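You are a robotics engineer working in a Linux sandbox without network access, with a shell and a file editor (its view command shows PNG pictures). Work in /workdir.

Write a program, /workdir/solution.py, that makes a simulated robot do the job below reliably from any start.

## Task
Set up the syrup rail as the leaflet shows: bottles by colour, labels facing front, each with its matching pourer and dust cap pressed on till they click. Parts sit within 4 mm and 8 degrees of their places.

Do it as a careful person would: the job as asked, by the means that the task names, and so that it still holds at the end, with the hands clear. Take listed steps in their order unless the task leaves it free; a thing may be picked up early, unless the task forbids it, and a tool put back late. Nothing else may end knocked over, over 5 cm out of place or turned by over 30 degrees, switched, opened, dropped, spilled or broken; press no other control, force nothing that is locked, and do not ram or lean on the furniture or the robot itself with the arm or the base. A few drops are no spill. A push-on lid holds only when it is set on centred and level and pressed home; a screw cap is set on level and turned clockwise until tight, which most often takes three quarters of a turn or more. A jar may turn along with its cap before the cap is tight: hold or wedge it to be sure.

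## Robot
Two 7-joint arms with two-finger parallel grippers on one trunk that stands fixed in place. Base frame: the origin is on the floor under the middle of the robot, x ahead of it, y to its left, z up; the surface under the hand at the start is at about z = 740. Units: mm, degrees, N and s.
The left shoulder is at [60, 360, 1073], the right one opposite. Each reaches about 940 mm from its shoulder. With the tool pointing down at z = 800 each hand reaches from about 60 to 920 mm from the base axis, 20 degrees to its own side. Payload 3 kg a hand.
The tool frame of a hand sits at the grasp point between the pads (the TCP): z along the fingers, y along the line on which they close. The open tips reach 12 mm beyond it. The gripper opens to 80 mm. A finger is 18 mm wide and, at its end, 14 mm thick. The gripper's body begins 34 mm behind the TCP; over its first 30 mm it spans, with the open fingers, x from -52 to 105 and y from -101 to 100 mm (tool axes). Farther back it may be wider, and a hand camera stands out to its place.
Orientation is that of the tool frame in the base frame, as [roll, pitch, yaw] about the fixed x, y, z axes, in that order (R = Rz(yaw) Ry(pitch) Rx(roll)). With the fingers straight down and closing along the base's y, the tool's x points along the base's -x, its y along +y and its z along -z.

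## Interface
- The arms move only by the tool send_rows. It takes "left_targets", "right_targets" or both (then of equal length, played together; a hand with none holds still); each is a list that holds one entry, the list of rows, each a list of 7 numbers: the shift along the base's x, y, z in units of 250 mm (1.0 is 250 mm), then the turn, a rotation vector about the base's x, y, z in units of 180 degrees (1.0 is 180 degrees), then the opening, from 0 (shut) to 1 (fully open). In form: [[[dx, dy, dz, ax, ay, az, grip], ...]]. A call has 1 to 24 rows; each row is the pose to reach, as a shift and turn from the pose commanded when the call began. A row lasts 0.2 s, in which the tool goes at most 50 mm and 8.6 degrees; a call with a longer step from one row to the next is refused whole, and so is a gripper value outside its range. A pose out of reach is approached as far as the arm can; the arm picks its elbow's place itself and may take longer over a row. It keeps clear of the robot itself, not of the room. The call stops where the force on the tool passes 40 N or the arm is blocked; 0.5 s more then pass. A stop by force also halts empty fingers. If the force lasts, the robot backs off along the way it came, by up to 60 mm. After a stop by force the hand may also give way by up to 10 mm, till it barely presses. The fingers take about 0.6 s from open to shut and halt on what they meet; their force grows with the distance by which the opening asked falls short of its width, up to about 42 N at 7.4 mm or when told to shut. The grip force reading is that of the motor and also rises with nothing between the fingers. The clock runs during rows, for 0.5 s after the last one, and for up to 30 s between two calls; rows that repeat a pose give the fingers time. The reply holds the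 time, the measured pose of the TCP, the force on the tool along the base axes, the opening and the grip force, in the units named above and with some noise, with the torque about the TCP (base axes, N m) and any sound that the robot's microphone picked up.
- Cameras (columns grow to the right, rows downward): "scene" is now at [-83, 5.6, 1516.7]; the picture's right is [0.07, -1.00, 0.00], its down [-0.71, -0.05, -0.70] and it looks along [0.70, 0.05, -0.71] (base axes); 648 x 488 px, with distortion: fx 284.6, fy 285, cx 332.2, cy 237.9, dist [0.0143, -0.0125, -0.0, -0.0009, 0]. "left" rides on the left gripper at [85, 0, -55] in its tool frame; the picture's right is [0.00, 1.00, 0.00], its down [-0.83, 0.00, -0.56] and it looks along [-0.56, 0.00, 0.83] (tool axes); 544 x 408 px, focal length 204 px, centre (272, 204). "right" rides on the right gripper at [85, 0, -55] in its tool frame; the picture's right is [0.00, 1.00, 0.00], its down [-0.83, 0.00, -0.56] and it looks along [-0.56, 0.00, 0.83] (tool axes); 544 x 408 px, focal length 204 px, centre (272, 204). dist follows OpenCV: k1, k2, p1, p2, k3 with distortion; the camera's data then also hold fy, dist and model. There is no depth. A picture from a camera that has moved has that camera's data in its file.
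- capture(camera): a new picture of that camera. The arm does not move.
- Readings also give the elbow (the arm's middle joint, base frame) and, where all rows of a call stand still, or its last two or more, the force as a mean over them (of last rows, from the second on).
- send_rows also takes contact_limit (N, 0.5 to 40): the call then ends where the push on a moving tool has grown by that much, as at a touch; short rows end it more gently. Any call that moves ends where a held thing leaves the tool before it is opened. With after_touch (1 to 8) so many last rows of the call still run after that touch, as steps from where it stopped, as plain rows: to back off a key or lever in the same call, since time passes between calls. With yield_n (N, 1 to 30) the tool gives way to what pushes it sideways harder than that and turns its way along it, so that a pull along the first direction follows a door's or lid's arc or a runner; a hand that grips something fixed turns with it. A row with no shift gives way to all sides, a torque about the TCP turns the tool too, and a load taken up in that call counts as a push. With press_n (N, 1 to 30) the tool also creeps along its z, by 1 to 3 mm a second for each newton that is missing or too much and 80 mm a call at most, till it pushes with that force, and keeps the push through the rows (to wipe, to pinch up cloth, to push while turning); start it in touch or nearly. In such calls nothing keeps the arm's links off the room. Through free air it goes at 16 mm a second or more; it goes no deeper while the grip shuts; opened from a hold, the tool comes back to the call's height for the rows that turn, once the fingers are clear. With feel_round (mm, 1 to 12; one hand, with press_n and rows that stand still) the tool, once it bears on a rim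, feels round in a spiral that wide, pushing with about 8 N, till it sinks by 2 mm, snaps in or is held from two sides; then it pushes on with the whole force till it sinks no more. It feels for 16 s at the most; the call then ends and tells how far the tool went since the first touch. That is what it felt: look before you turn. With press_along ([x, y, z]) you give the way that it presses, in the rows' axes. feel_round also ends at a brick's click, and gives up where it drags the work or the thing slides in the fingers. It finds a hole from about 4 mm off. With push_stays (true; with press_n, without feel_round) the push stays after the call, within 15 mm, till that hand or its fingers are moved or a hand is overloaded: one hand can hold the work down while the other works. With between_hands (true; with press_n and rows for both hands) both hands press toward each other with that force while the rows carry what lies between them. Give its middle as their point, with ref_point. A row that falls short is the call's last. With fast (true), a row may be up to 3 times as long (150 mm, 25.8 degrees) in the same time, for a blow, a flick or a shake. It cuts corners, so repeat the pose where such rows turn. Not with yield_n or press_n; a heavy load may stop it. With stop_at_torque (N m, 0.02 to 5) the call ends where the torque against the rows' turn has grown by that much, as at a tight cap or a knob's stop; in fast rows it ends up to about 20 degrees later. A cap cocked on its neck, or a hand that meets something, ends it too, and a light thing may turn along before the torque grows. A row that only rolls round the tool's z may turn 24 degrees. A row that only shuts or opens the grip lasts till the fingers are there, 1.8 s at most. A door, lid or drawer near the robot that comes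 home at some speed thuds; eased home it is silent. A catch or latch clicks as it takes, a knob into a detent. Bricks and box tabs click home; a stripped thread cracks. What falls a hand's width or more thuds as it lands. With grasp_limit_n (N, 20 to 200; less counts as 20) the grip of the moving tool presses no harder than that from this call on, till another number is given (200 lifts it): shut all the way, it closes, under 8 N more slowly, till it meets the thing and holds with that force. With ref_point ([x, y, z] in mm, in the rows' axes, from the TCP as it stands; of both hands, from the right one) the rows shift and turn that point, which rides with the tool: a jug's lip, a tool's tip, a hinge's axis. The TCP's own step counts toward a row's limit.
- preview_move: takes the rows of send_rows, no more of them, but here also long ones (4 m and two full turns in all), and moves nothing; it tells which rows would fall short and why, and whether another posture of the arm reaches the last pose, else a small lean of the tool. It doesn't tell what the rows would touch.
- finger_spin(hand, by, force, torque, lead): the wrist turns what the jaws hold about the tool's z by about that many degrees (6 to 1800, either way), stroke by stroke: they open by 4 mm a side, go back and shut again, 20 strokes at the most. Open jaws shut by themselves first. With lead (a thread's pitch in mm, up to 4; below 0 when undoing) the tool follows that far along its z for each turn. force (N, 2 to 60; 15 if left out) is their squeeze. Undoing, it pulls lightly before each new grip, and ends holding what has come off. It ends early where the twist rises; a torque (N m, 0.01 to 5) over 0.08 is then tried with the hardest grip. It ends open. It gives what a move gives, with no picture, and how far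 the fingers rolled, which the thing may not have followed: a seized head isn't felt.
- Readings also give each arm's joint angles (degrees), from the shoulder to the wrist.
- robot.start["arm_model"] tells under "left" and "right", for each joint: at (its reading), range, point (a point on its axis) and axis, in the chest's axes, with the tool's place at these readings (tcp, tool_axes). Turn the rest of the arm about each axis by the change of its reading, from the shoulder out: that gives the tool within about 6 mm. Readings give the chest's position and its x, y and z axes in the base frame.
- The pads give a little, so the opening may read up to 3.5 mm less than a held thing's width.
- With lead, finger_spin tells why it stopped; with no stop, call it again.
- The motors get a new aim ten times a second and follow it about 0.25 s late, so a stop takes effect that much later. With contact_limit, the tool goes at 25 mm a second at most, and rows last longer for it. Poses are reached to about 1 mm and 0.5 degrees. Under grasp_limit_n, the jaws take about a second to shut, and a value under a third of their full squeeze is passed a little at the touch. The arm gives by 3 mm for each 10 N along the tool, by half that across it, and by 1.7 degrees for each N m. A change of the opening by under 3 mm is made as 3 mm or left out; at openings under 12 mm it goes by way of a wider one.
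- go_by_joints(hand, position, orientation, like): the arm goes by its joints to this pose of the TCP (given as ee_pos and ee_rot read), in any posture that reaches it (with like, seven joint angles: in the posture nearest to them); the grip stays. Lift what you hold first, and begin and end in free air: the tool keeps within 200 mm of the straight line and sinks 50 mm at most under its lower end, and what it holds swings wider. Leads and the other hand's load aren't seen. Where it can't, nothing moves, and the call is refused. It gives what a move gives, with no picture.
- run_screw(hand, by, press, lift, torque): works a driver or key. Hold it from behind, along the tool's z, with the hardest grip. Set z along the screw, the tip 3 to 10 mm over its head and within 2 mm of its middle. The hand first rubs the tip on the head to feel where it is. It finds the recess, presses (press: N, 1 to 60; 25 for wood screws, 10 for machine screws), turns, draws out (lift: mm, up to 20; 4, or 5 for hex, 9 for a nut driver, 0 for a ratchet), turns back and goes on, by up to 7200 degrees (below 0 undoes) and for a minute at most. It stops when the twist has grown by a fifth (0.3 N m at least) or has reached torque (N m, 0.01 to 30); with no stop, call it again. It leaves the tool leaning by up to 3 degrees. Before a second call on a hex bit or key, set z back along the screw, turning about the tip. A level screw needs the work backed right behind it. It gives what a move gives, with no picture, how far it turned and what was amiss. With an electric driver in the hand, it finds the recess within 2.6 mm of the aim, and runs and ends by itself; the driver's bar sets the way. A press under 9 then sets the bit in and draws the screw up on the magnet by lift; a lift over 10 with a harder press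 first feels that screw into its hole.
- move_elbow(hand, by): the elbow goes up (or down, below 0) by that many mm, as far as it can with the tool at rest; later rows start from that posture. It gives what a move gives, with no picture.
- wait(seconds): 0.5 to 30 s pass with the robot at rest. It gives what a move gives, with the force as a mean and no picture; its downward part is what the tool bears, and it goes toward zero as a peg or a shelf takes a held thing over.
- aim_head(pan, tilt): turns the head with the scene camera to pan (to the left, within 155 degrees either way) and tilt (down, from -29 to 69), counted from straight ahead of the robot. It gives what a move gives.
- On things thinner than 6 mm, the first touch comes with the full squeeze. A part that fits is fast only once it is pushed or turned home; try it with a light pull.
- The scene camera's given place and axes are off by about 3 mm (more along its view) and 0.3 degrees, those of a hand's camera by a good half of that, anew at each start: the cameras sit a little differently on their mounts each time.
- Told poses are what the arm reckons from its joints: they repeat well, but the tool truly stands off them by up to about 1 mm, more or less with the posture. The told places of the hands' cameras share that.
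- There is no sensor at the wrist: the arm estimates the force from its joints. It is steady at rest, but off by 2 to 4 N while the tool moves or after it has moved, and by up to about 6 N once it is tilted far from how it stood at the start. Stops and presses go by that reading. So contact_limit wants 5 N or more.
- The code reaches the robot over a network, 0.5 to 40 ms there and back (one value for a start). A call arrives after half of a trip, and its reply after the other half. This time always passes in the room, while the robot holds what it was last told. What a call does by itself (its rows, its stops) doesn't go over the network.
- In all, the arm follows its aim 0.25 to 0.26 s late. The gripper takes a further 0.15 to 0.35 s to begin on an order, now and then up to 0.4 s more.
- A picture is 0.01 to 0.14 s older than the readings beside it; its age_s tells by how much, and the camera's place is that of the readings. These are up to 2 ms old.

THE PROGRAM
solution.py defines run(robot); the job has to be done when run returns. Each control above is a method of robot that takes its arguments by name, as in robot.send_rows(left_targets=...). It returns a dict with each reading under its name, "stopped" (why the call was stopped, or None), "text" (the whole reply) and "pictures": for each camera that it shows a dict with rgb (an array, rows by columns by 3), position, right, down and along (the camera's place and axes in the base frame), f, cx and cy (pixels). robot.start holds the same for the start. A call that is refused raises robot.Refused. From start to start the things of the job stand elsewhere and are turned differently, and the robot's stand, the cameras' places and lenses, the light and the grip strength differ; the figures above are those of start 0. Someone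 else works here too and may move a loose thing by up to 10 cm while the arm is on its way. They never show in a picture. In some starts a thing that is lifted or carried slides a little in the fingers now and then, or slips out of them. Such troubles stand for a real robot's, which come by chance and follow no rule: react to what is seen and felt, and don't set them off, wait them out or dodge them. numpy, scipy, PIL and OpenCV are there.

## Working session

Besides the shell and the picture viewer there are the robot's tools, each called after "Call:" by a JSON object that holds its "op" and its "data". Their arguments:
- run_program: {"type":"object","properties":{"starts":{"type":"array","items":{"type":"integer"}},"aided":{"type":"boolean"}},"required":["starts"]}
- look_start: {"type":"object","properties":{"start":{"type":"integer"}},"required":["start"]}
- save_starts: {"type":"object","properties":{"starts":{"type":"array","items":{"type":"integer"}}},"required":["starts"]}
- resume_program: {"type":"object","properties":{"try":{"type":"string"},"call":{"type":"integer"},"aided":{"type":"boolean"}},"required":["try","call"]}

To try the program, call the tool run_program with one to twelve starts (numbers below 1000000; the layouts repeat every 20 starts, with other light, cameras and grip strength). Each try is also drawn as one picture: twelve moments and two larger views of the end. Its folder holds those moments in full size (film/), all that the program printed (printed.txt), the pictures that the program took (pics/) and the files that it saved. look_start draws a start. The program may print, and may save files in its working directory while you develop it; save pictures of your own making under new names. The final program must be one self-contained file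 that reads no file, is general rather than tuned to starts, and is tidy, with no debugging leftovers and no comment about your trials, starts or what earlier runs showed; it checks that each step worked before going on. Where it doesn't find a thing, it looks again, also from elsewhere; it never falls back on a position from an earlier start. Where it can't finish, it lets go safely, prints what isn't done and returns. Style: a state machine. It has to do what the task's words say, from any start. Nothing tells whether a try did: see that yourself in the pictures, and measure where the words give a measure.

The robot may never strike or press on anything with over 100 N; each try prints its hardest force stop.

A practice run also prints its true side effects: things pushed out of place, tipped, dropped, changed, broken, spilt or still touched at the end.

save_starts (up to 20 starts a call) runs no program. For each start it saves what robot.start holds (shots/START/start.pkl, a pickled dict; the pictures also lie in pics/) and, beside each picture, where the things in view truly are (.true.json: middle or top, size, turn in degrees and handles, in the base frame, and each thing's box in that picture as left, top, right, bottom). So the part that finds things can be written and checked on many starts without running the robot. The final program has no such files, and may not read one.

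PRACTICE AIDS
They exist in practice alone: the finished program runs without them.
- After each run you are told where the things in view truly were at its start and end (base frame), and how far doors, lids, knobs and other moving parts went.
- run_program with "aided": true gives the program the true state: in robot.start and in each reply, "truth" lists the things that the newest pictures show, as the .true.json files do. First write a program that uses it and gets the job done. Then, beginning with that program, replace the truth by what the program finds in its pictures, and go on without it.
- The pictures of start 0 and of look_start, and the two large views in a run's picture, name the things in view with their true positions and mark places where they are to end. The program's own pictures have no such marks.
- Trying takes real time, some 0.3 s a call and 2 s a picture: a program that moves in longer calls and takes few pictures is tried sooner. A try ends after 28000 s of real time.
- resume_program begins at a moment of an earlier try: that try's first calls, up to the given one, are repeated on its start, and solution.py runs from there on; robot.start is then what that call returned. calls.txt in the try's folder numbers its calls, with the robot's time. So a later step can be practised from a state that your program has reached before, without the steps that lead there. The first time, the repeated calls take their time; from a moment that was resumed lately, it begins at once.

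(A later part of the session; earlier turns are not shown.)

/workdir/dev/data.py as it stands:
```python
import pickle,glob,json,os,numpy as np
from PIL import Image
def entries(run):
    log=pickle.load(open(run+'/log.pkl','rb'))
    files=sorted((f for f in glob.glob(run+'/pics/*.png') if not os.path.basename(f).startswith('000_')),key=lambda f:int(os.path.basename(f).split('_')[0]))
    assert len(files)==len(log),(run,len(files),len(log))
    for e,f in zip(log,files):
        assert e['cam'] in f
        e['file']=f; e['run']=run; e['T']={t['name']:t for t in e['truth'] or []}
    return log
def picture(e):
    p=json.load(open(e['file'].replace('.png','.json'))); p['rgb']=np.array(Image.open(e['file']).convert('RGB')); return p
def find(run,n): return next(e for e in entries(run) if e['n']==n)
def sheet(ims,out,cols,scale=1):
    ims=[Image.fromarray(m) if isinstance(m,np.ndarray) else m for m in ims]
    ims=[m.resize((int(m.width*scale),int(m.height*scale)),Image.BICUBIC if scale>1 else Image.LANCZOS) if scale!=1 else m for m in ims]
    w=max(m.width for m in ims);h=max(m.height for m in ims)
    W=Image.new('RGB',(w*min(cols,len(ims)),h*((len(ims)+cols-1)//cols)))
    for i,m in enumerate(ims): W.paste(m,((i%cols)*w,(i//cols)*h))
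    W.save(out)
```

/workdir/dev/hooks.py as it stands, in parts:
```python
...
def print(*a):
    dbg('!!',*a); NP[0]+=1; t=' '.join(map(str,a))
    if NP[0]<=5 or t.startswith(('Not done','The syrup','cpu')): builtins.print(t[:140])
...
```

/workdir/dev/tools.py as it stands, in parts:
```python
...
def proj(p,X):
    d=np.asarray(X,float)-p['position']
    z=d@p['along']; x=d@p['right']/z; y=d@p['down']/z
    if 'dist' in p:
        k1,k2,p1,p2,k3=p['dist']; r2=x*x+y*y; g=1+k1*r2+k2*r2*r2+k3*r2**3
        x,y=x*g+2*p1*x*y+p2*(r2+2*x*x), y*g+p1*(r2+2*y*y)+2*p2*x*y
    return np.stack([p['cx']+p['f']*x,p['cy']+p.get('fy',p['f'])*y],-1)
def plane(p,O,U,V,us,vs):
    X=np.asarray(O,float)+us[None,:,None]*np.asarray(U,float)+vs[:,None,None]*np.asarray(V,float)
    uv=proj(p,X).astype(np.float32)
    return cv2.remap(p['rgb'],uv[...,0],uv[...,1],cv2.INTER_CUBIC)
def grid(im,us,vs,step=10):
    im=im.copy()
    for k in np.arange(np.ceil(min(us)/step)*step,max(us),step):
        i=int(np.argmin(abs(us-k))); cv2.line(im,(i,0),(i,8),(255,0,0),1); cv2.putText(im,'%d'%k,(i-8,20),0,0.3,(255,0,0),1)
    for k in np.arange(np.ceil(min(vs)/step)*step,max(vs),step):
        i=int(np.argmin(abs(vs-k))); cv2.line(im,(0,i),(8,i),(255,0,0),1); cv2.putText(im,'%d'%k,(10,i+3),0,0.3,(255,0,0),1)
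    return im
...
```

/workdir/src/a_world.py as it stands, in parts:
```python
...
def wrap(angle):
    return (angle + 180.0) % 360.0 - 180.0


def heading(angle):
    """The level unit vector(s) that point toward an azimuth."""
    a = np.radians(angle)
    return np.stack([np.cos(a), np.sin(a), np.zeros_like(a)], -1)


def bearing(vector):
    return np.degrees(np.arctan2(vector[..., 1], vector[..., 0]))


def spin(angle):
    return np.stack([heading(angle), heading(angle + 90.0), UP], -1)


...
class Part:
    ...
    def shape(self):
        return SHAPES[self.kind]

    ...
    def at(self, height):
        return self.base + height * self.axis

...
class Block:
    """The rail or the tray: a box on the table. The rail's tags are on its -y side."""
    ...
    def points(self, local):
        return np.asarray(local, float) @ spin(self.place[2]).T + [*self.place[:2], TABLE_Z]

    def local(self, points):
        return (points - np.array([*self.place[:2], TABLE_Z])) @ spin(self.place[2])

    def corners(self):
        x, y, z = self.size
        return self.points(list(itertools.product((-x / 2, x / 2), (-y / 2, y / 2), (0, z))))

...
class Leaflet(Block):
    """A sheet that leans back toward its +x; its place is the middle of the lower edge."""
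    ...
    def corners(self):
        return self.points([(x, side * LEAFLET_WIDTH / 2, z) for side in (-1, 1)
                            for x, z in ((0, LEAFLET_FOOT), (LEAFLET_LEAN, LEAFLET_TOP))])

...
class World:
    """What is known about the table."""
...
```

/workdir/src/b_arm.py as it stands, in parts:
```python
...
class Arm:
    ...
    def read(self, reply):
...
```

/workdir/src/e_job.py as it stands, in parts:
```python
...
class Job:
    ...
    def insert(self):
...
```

View /workdir/v/a.png

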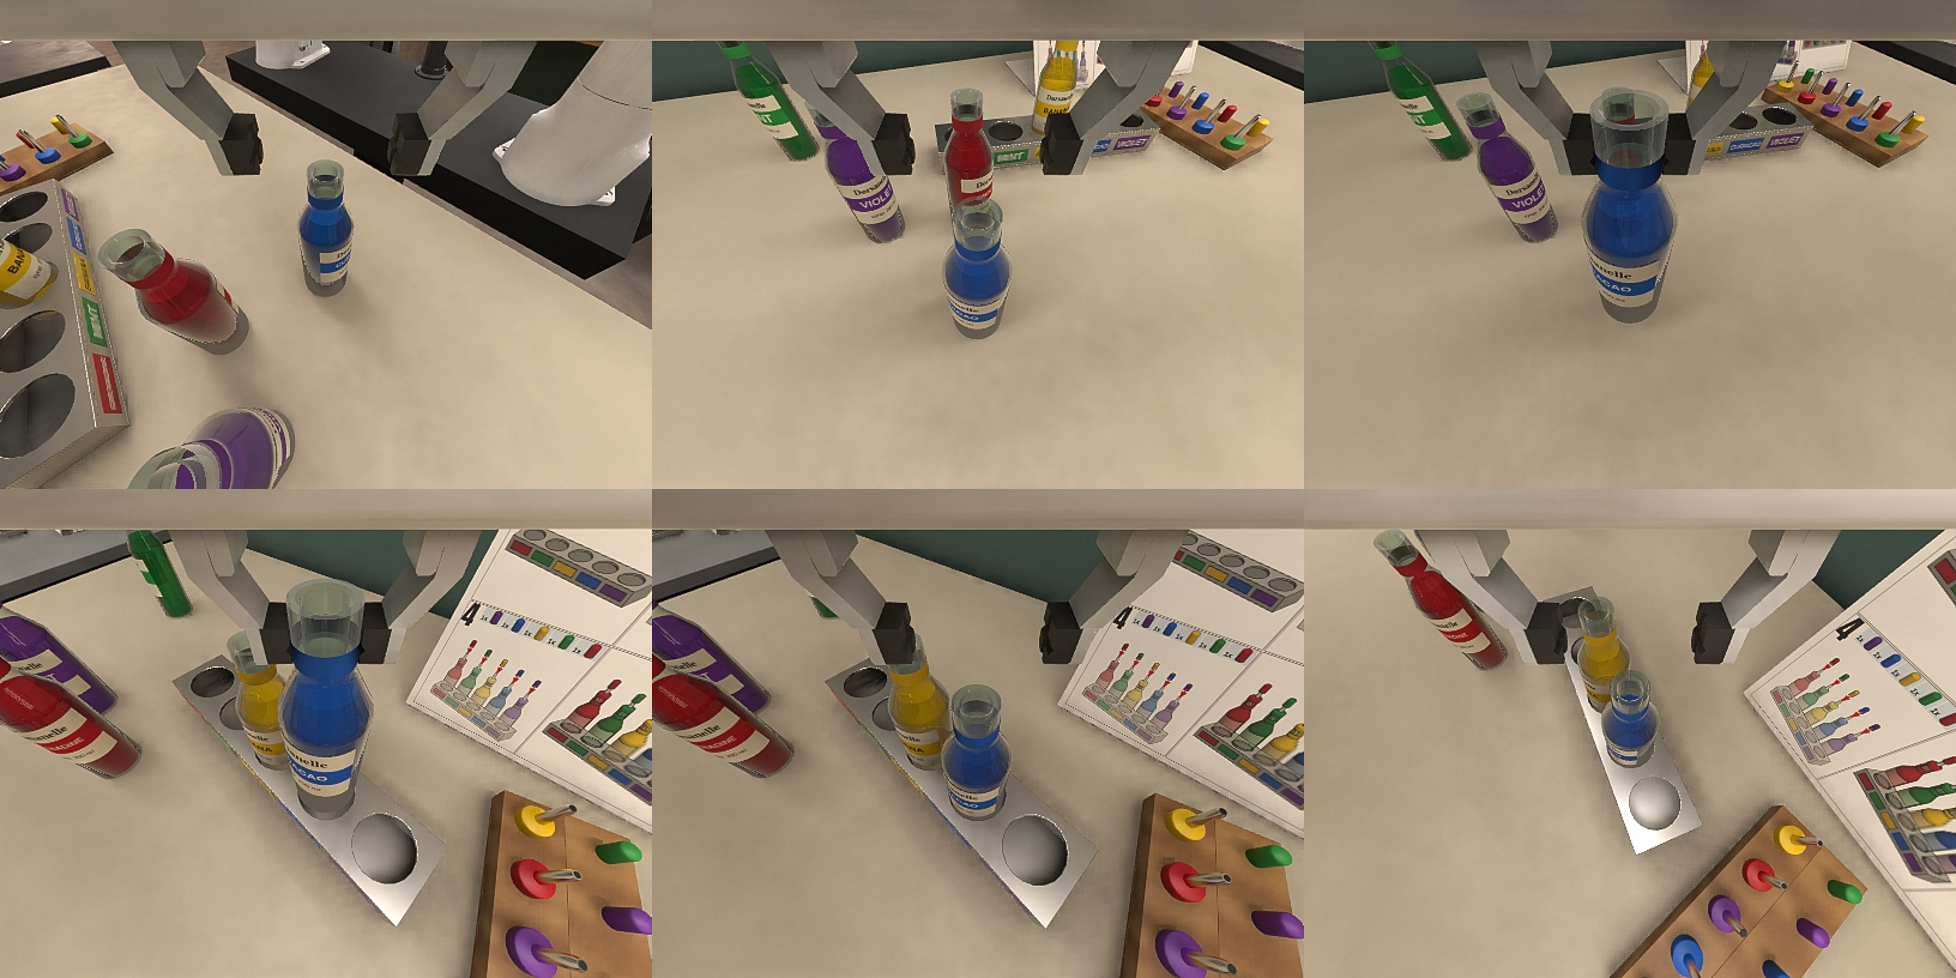

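View /workdir/v/b.png

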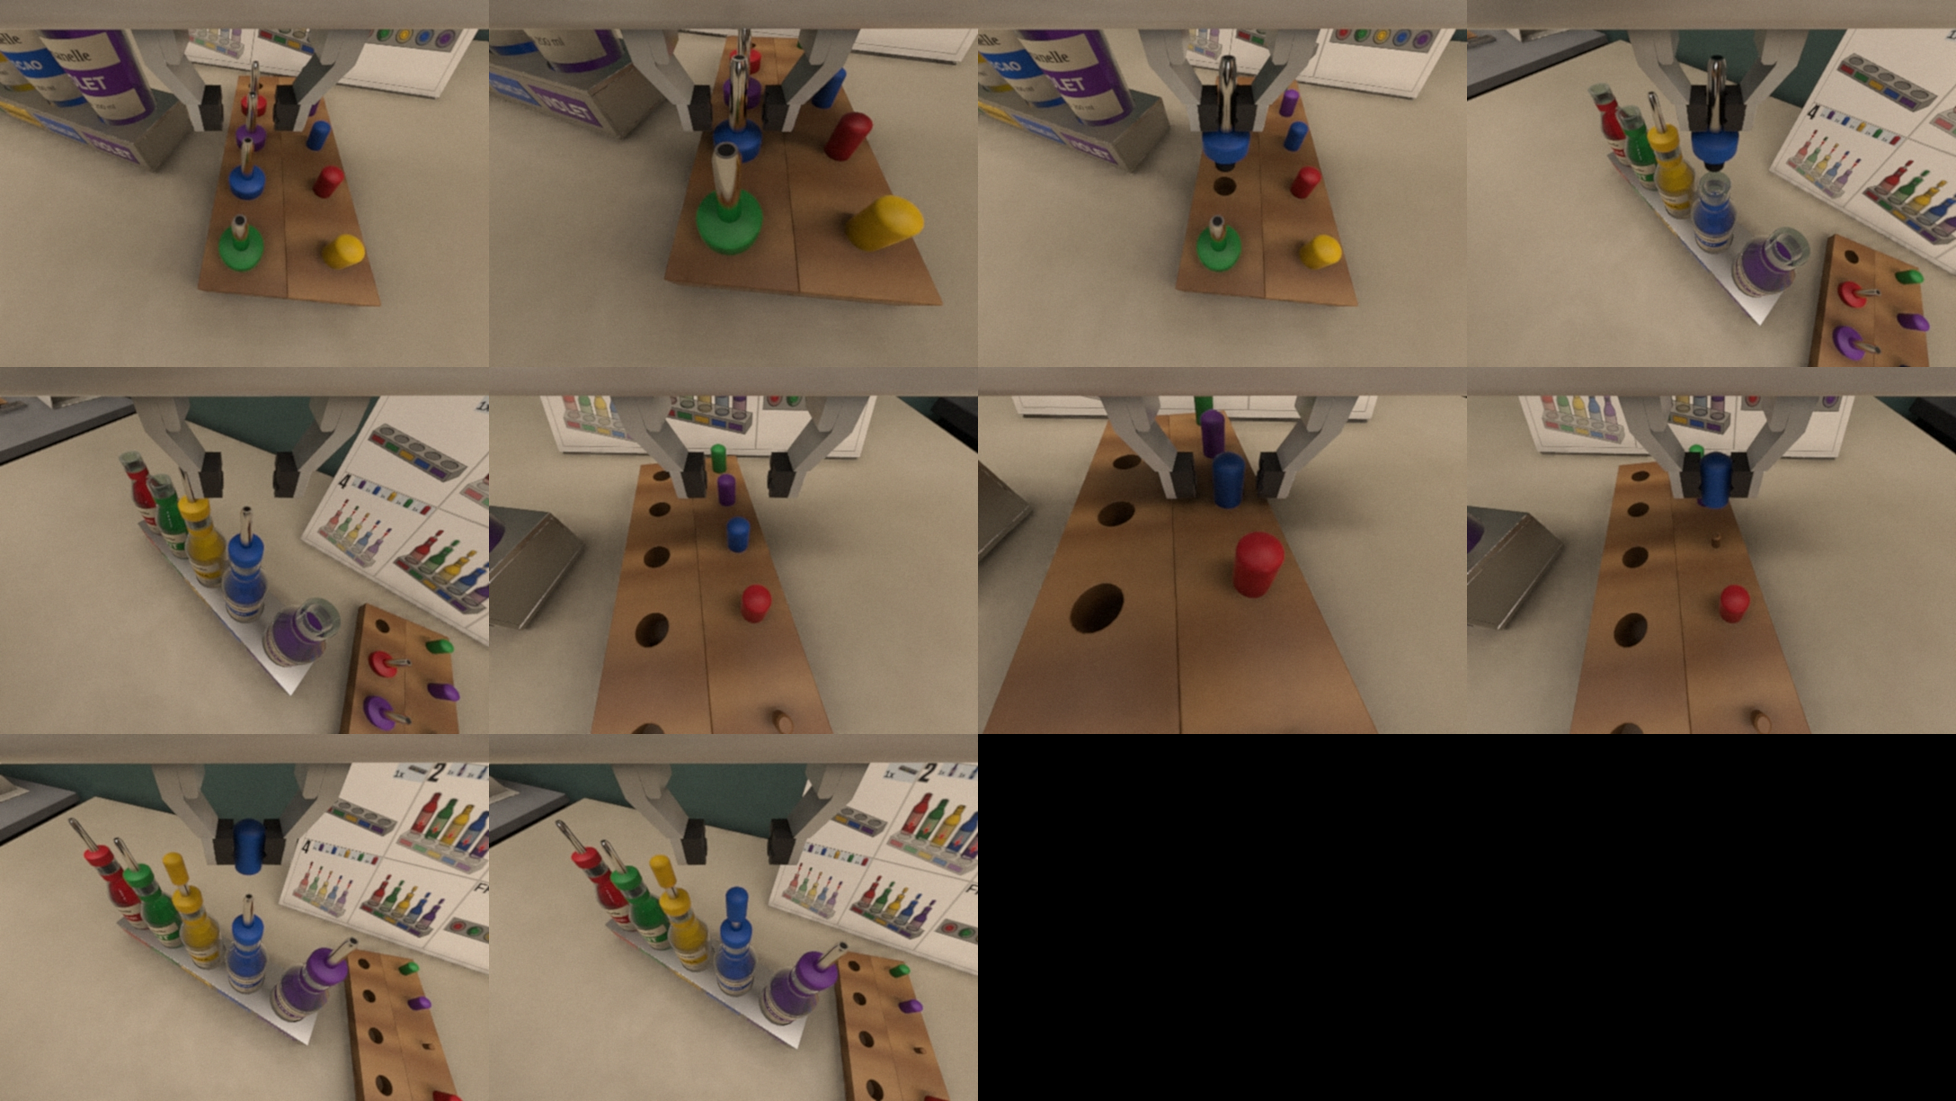

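```bash
cd /workdir; cat > dev/off.py <<'E'
"""offline helpers: truth -> things"""
import sys,glob; sys.path.insert(0,'/workdir/dev')
from data import *
import cv2
def load(eyes=True):
    src=''.join(open('/workdir/src/'+f).read() for f in ['a_world.py','b_arm.py','c_plan.py']+(['d_eyes.py'] if eyes else []))
    open('/tmp/lib.py','w').write(src); sys.path.insert(0,'/tmp'); sys.dont_write_bytecode=True
    import lib; return lib
RUNS=['runs/008_start0']+sorted(glob.glob('runs/01[123]_*'),key=lambda r:int(r.split('start')[1]))
NAMES={'red':'grenadine','green':'mint','yellow':'banana','blue':'curacao','purple':'violet'}
def tname(p): return {'bottle':f'small {NAMES[p.colour]} bottle','pourer':f'{p.colour} pourer','cap':f'{p.colour} dust cap'}[p.kind]
MID={'bottle':84,'pourer':15.75,'cap':13}
def true_world(L,e,es=None):
    w=L.World()
    for p in w.parts.values():
        b,f,d=e['parts'][str(p)]; p.base,p.frame,p.done=b,f,d
        t=e['T'].get(tname(p))
        if t:
            p.base=np.array(t['centre'])-L.UP*MID[p.kind]; p.frame=L.spin(t['yaw']-90 if p.kind=='bottle' else 0)
            if abs(p.base[2]-764)<1: p.base[2]=764
    last=(es or [e])[-1]['blocks']
    w.rail=L.Block(L.RAIL_SIZE,last['rail'].copy()); w.tray=L.Block(L.TRAY_SIZE,last['tray'].copy()); w.leaflet=L.Leaflet(last['leaflet'].copy())
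    w.pockets=dict(zip(L.COLOURS,L.POCKETS))
    return w
np.set_printoptions(precision=2,suppress=True,linewidth=200)
E
cat > /tmp/a.py <<'E'
import sys; sys.path.insert(0,'dev')
from off import *
from tools import proj
L=load(False)
S={}
def add(k,p,X,tab,eye=True):
    p={k_:(np.array(v) if isinstance(v,list) else v) for k_,v in p.items()}
    uv=proj(p,X); z=(X-p['position'])@p['along']
    ok=(z>20)&(uv[:,0]>2)&(uv[:,0]<p['rgb'].shape[1]-3)&(uv[:,1]>2)&(uv[:,1]<(250 if 'dist' not in p else 400))
    uv=np.round(uv[ok]).astype(int)
    v=p['rgb'][uv[:,1],uv[:,0]].astype(float)
    if k is None: return v
    if len(v)>=3: S.setdefault(k,[]).append(np.median(v,0)/tab)
for r in RUNS:
    es=entries(r); tab={}
    if es[2]['cam']!='scene': print('skip',r); continue
    g=np.array([(x,y,740.) for x in range(350,1000,15) for y in range(-500,600,15)])
    for e in es[:3]: tab[e['cam']]=np.median(add(None,picture(e),g,1),0)
    print(r[5:],*[tab[c].astype(int) for c in ('left','right','scene')])
    for e in es[:6]+[e for e in es[6:] if e['state'] in('approach','verify')]:
        p=picture(e); w=true_world(L,e,es); eye=np.array(p['position']); t=tab[e['cam']]
        for q in w.parts.values():
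            if tname(q) not in e['T'] or (e['state']!='survey' and str(q)!=e['part']): continue
            a=L.bearing(eye-q.base)+np.array([-40,-20,0,20,40.])
            for nm,h,rad in {'bottle':[('band',149,14),('liq',118,21)],'pourer':[('fl',11,10)],'cap':[('cap',18,7)]}[q.kind]:
                if e['cam']!='scene' or nm=='liq': add(q.colour+' '+nm,p,q.at(h)+L.heading(a)*rad,t)
        if e['state']=='survey':
            add('wood',p,w.tray.points([(x,0,24) for x in (-120,-78,-26,26,78,120)]),t)
            add('steel',p,w.rail.points([(x,y,44) for x in (-105,-35,35,105) for y in (-25,25)]),t)
            c=w.leaflet.corners(); add('paper',p,np.array([c[0]+u*(c[1]-c[0])+v*(c[2]-c[0]) for u in np.linspace(.1,.9,7) for v in np.linspace(.1,.9,7)]),t)
            if w.rail.local(eye)[1]<-100:
                for c,x in w.pockets.items(): add(c+' tag',p,w.rail.points([(x+dx,-38,z) for dx in(-20,-10,0,10,20) for z in(15,29)]),t)
import pickle; pickle.dump(S,open('/tmp/S.pkl','wb'))
for k in sorted(S):
    v=np.array(S[k],np.float32); hsv=cv2.cvtColor(v[None],cv2.COLOR_RGB2HSV)[0]
    h=hsv[:,0]; m=np.degrees(np.angle(np.exp(1j*np.radians(h)).mean())); h=m+L.wrap(h-m)
    q=[3,15,50,85,97]
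    print('%-13s%4d'%(k,len(v)),'H',np.percentile(h,q).round().astype(int),'S',np.percentile(hsv[:,1],q),'V',np.percentile(hsv[:,2],q))
E
python3 /tmp/a.py
```

```text
008_start0 [147 139 122] [151 149 136] [155 148 133]
011_start1 [153 143 120] [198 179 151] [161 152 129]
011_start2 [196 182 160] [202 185 161] [192 175 151]
011_start3 [148 138 113] [148 139 117] [146 135 113]
012_start3 [148 138 113] [148 139 117] [146 135 113]
011_start4 [176 162 137] [151 137 116] [179 164 138]
011_start5 [206 182 147] [169 149 119] [184 170 142]
011_start6 [157 147 126] [169 146 119] [152 138 114]
012_start7 [151 140 118] [164 153 132] [157 144 121]
012_start8 [157 147 125] [159 145 121] [164 151 127]
012_start9 [184 171 146] [158 143 121] [161 143 121]
012_start10 [147 131 107] [183 161 133] [157 142 118]
012_start11 [203 187 167] [188 179 164] [173 165 151]
012_start12 [183 169 144] [189 175 153] [171 159 140]
012_start13 [169 157 136] [125 116  99] [154 140 121]
013_start14 [188 170 141] [155 138 114] [174 155 127]
013_start15 [159 146 123] [150 139 120] [145 137 120]
013_start16 [176 163 137] [178 166 142] [170 154 129]
013_start17 [137 129 113] [153 137 117] [150 143 125]
013_start18 [160 147 128] [197 181 159] [176 161 138]
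013_start19 [186 170 141] [166 155 132] [159 145 121]
013_start21 [179 168 141] [166 155 129] [170 158 132]
013_start23 [174 157 133] [177 164 140] [179 164 143]
013_start28 [189 176 144] [219 194 160] [190 174 145]
013_start30 [163 153 132] [150 144 125] [165 155 134]
blue band     109 H [-141 -140 -139 -136 -132] S [0.32 0.55 0.77 0.8  0.82] V [0.59 0.65 0.75 0.85 0.98]
blue cap      122 H [-141 -139 -138 -135 -133] S [0.65 0.7  0.76 0.8  0.82] V [0.5  0.56 0.72 0.98 1.29]
blue fl       144 H [-138 -138 -137 -136 -135] S [0.65 0.67 0.7  0.73 0.77] V [0.84 0.97 1.17 1.34 1.43]
blue liq      142 H [-140 -139 -137 -134 -132] S [0.56 0.68 0.76 0.82 0.85] V [0.56 0.65 0.75 0.88 0.97]
blue tag       99 H [-138 -136 -133 -130 -126] S [0.18 0.25 0.37 0.55 0.69] V [0.42 0.59 0.71 0.81 0.89]
green band     78 H [129 132 135 137 140] S [0.33 0.53 0.63 0.66 0.68] V [0.37 0.4  0.5  0.58 0.63]
green cap     103 H [107 120 129 135 140] S [0.4  0.49 0.59 0.63 0.66] V [0.37 0.42 0.51 0.66 0.88]
green fl      134 H [136 139 141 143 145] S [0.46 0.5  0.53 0.56 0.6 ] V [0.45 0.63 0.78 0.91 0.98]
green liq     114 H [131 134 137 139 142] S [0.43 0.52 0.65 0.7  0.73] V [0.38 0.41 0.5  0.6  0.62]
green tag     100 H [ 99 111 122 129 145] S [0.07 0.1  0.18 0.34 0.47] V [0.38 0.46 0.59 0.69 0.73]
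paper          85 H [-289 -210 -132  -15   43] S [0.   0.01 0.03 0.1  0.13] V [0.84 0.99 1.08 1.34 1.39]
purple band    96 H [-103  -94  -91  -88  -86] S [0.26 0.5  0.6  0.63 0.64] V [0.46 0.49 0.57 0.66 0.7 ]
purple cap    118 H [-97 -92 -87 -80 -74] S [0.44 0.55 0.61 0.66 0.71] V [0.39 0.44 0.56 0.72 1.11]
purple fl     143 H [-99 -98 -96 -94 -93] S [0.5  0.52 0.55 0.57 0.59] V [0.7  0.77 0.91 1.09 1.16]
purple liq    126 H [-101  -99  -96  -93  -92] S [0.46 0.53 0.62 0.66 0.67] V [0.4  0.5  0.59 0.66 0.74]
purple tag     97 H [-103  -99  -91  -84  -74] S [0.1  0.13 0.22 0.37 0.5 ] V [0.36 0.5  0.62 0.72 0.82]
red band      120 H [-12  -6  -4  -3   1] S [0.28 0.5  0.74 0.77 0.79] V [0.48 0.54 0.64 0.72 0.8 ]
red cap       124 H [-7 -6 -2  1  3] S [0.62 0.69 0.76 0.81 0.84] V [0.47 0.51 0.62 0.81 1.02]
red fl        145 H [-11 -10  -8  -7  -5] S [0.54 0.57 0.62 0.67 0.73] V [0.7  0.79 0.96 1.09 1.15]
red liq       167 H [-8 -7 -5 -4 -2] S [0.43 0.62 0.72 0.79 0.81] V [0.44 0.51 0.61 0.69 0.73]
red tag        92 H [-10  -5   1   4   7] S [0.13 0.19 0.35 0.56 0.71] V [0.44 0.55 0.64 0.77 0.85]
steel         139 H [-161 -152 -140 -133 -127] S [0.06 0.07 0.09 0.15 0.18] V [0.45 0.52 0.68 1.03 1.57]
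wood          120 H [22 25 27 29 31] S [0.28 0.35 0.41 0.44 0.46] V [0.67 0.73 0.79 0.84 0.91]
yellow band    83 H [45 47 48 49 51] S [0.48 0.69 0.85 0.88 0.9 ] V [0.56 0.66 0.77 0.88 1.02]
yellow cap    116 H [43 45 47 49 51] S [0.66 0.73 0.86 0.92 0.96] V [0.59 0.65 0.8  1.14 1.34]
yellow fl     122 H [47 48 49 50 51] S [0.6  0.62 0.68 0.75 0.84] V [0.67 0.96 1.17 1.3  1.39]
yellow liq    127 H [45 47 49 51 52] S [0.63 0.7  0.82 0.9  0.93] V [0.62 0.67 0.76 0.93 0.97]
yellow tag    101 H [42 44 46 47 51] S [0.19 0.46 0.54 0.65 0.82] V [0.48 0.59 0.75 0.87 0.93]
```

```bash
cd /workdir; cat > /tmp/a.py <<'E'
import sys; sys.path.insert(0,'dev')
from off import *
from tools import proj
ims=[]
def ramp(v,a,b): return np.clip((v-a)/(b-a),0,1)
for r in [RUNS[i] for i in (1,6,11,13,17,23)]:
    es=entries(r)
    g=np.array([(x,y,740.) for x in range(350,1000,15) for y in range(-500,600,15)])
    for e in (es[0],es[2]):
        p=picture(e); p={k_:(np.array(v) if isinstance(v,list) else v) for k_,v in p.items()}
        uv=proj(p,g); ok=(uv[:,0]>2)&(uv[:,0]<p['rgb'].shape[1]-3)&(uv[:,1]>2)&(uv[:,1]<(250 if 'dist' not in p else 400)); uv=uv[ok].astype(int)
        tab=np.median(p['rgb'][uv[:,1],uv[:,0]],0)
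        im=cv2.GaussianBlur((p['rgb']/tab).astype(np.float32),(0,0),0.8)
        tint=(im[...,2]-im[...,0])/(im.mean(2)+0.1)
        a=np.dstack([ramp(im.mean(2),0.9,0.6),ramp(im.mean(2),1.0,1.25),ramp(tint,0,0.12)])
        sl=np.s_[40:330,60:540] if e['cam']=='scene' else np.s_[60:350,0:480]
        ims+=[p['rgb'][sl],(a[sl]*255).astype(np.uint8)]
sheet(ims,'v/a.png',4)
E
python3 /tmp/a.py
```

```text
(no output)
```

View /workdir/v/a.png

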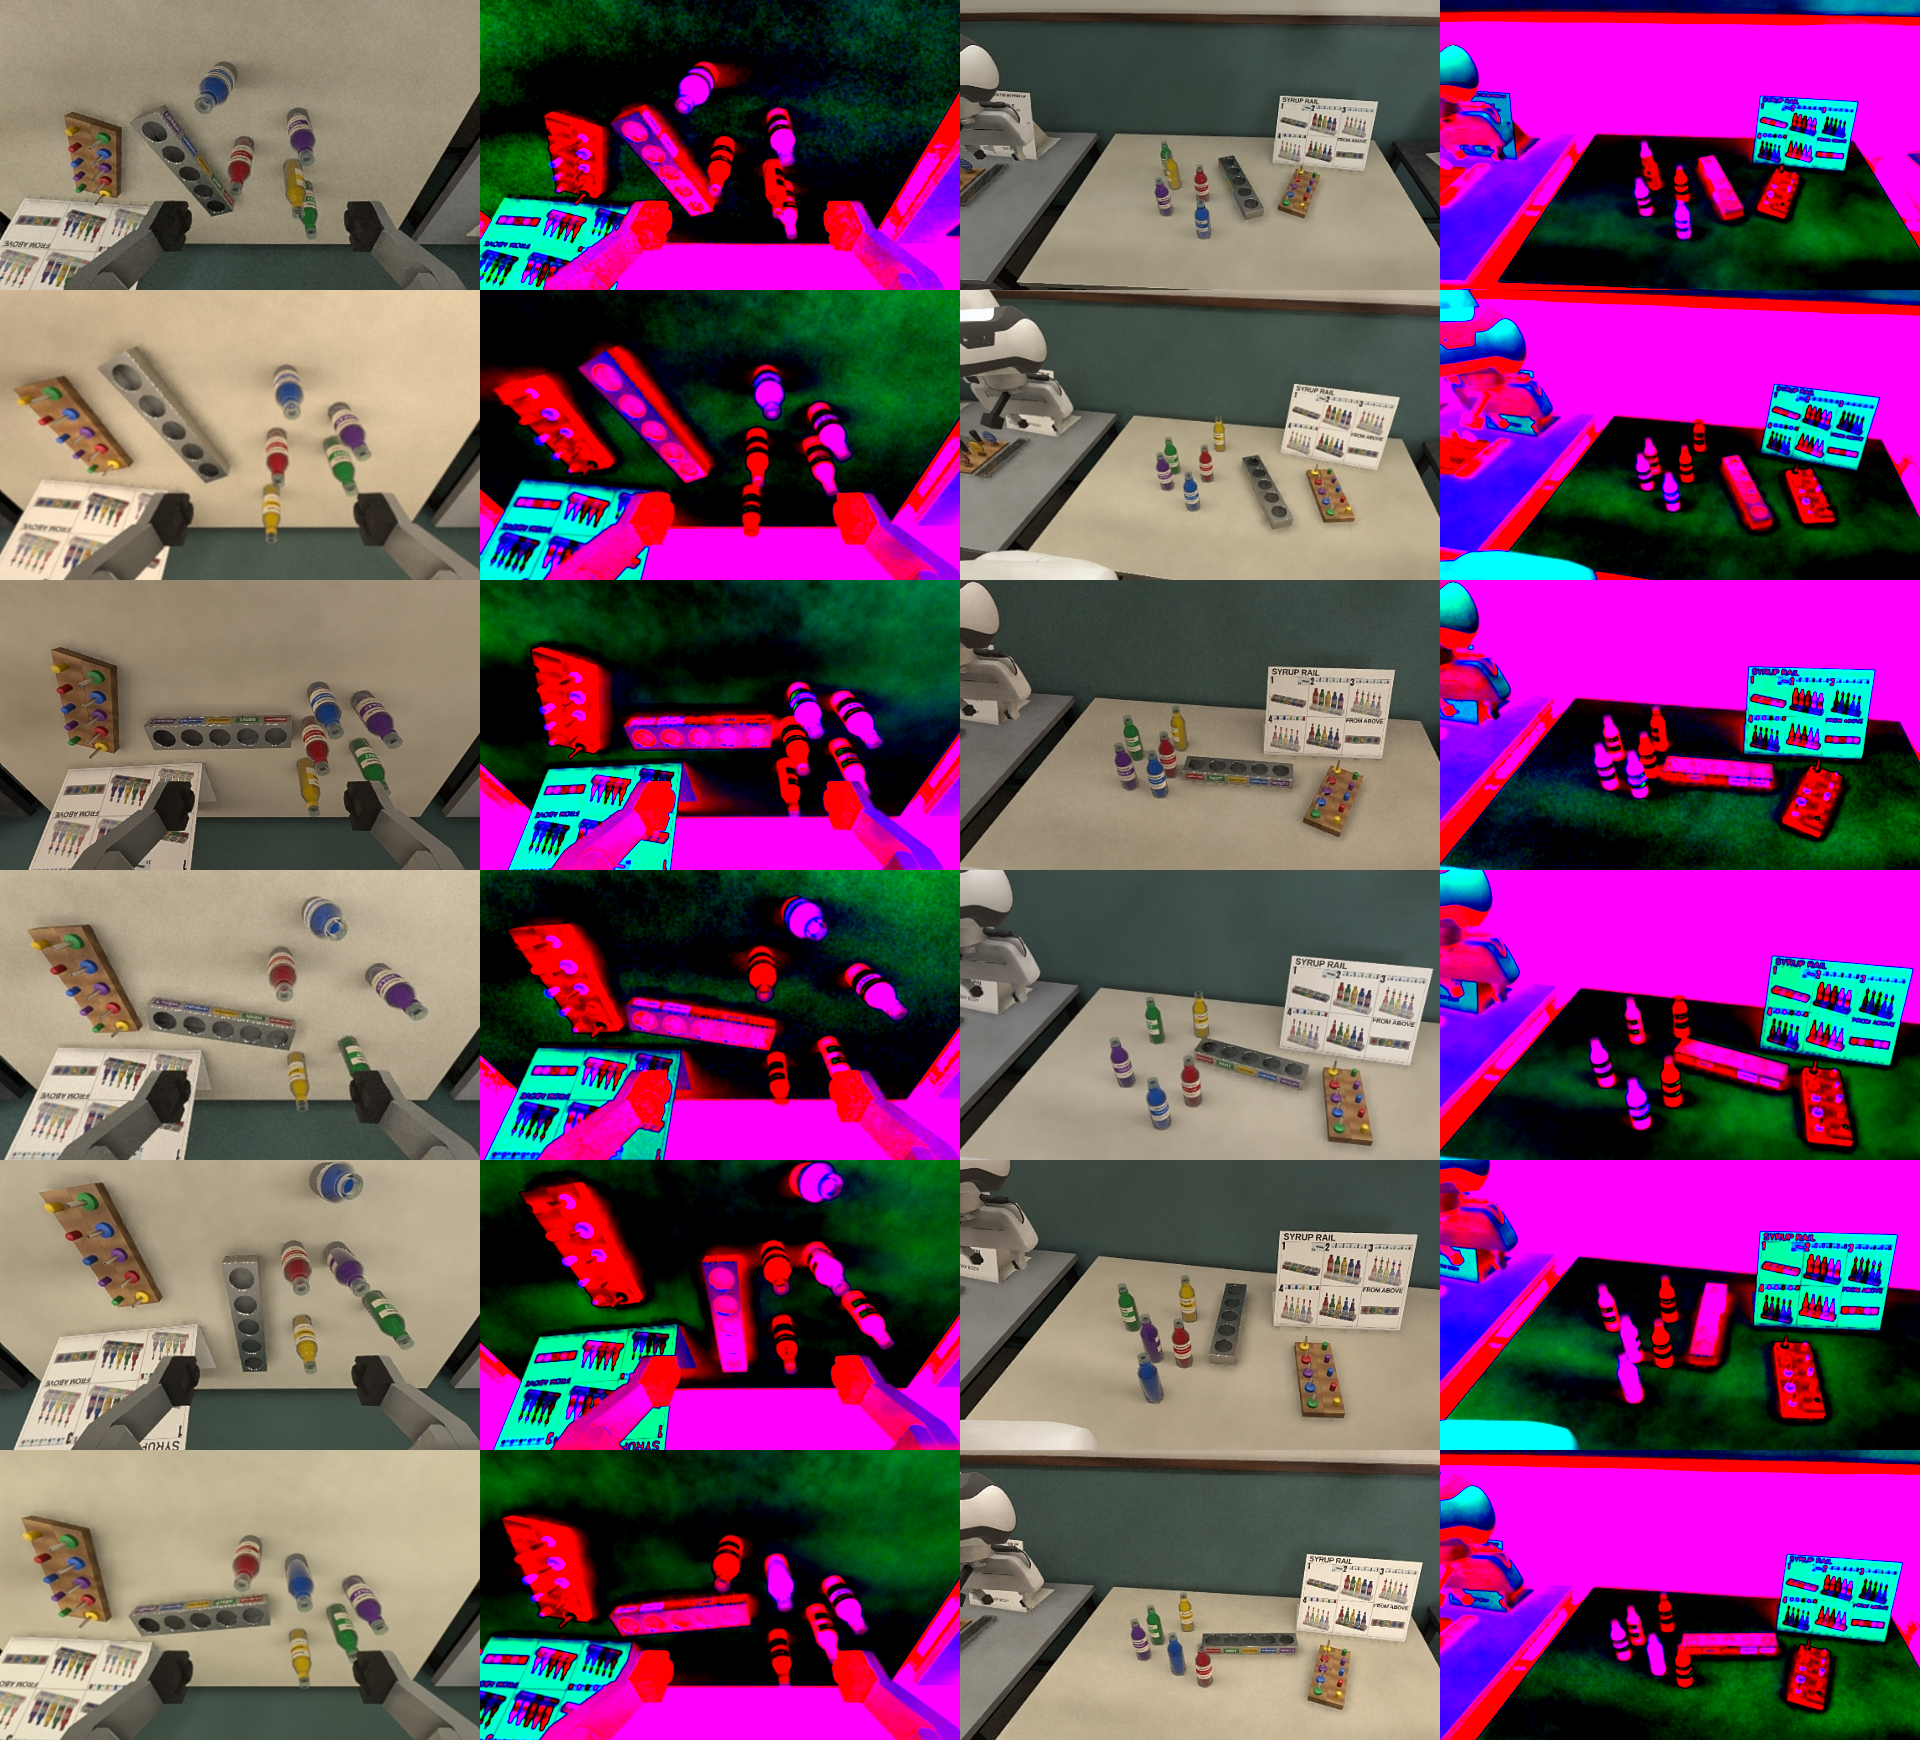

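```bash
cd /workdir; cat > /tmp/a.py <<'E'
import sys; sys.path.insert(0,'dev')
from off import *
from tools import *
ims=[]
for r in [RUNS[i] for i in (2,11,15,17)]:
    es=entries(r); e=es[0]; p=picture(e); p={k_:(np.array(v) if isinstance(v,list) else v) for k_,v in p.items()}
    A=e['arm']['axes']; O=e['arm']['place']; g=e['arm']['gap']/2
    print(A.T@(p['position']-O), A.T@p['along'],g)
    us=np.arange(-12,24,0.1); vs=np.arange(-18,18,0.1)
    for s in (1,-1):
        im=plane(p,O+A@[9,s*g,0],A[:,1]*s,A[:,2],us,vs); im=(255*(im/255.)**0.6).astype(np.uint8)
        ims.append(grid(im,us,vs,4))
sheet(ims,'v/a.png',4,1.3)
E
python3 /tmp/a.py
```

```text
[ 84.5    0.3  -55.25] [-0.56 -0.    0.83] 40.05
[ 84.4   -0.79 -54.8 ] [-0.56 -0.    0.83] 40.05
[ 85.21  -0.8  -54.8 ] [-0.56 -0.    0.83] 40.0
[ 86.   -0.7 -54.9] [-0.56  0.    0.83] 40.05
```

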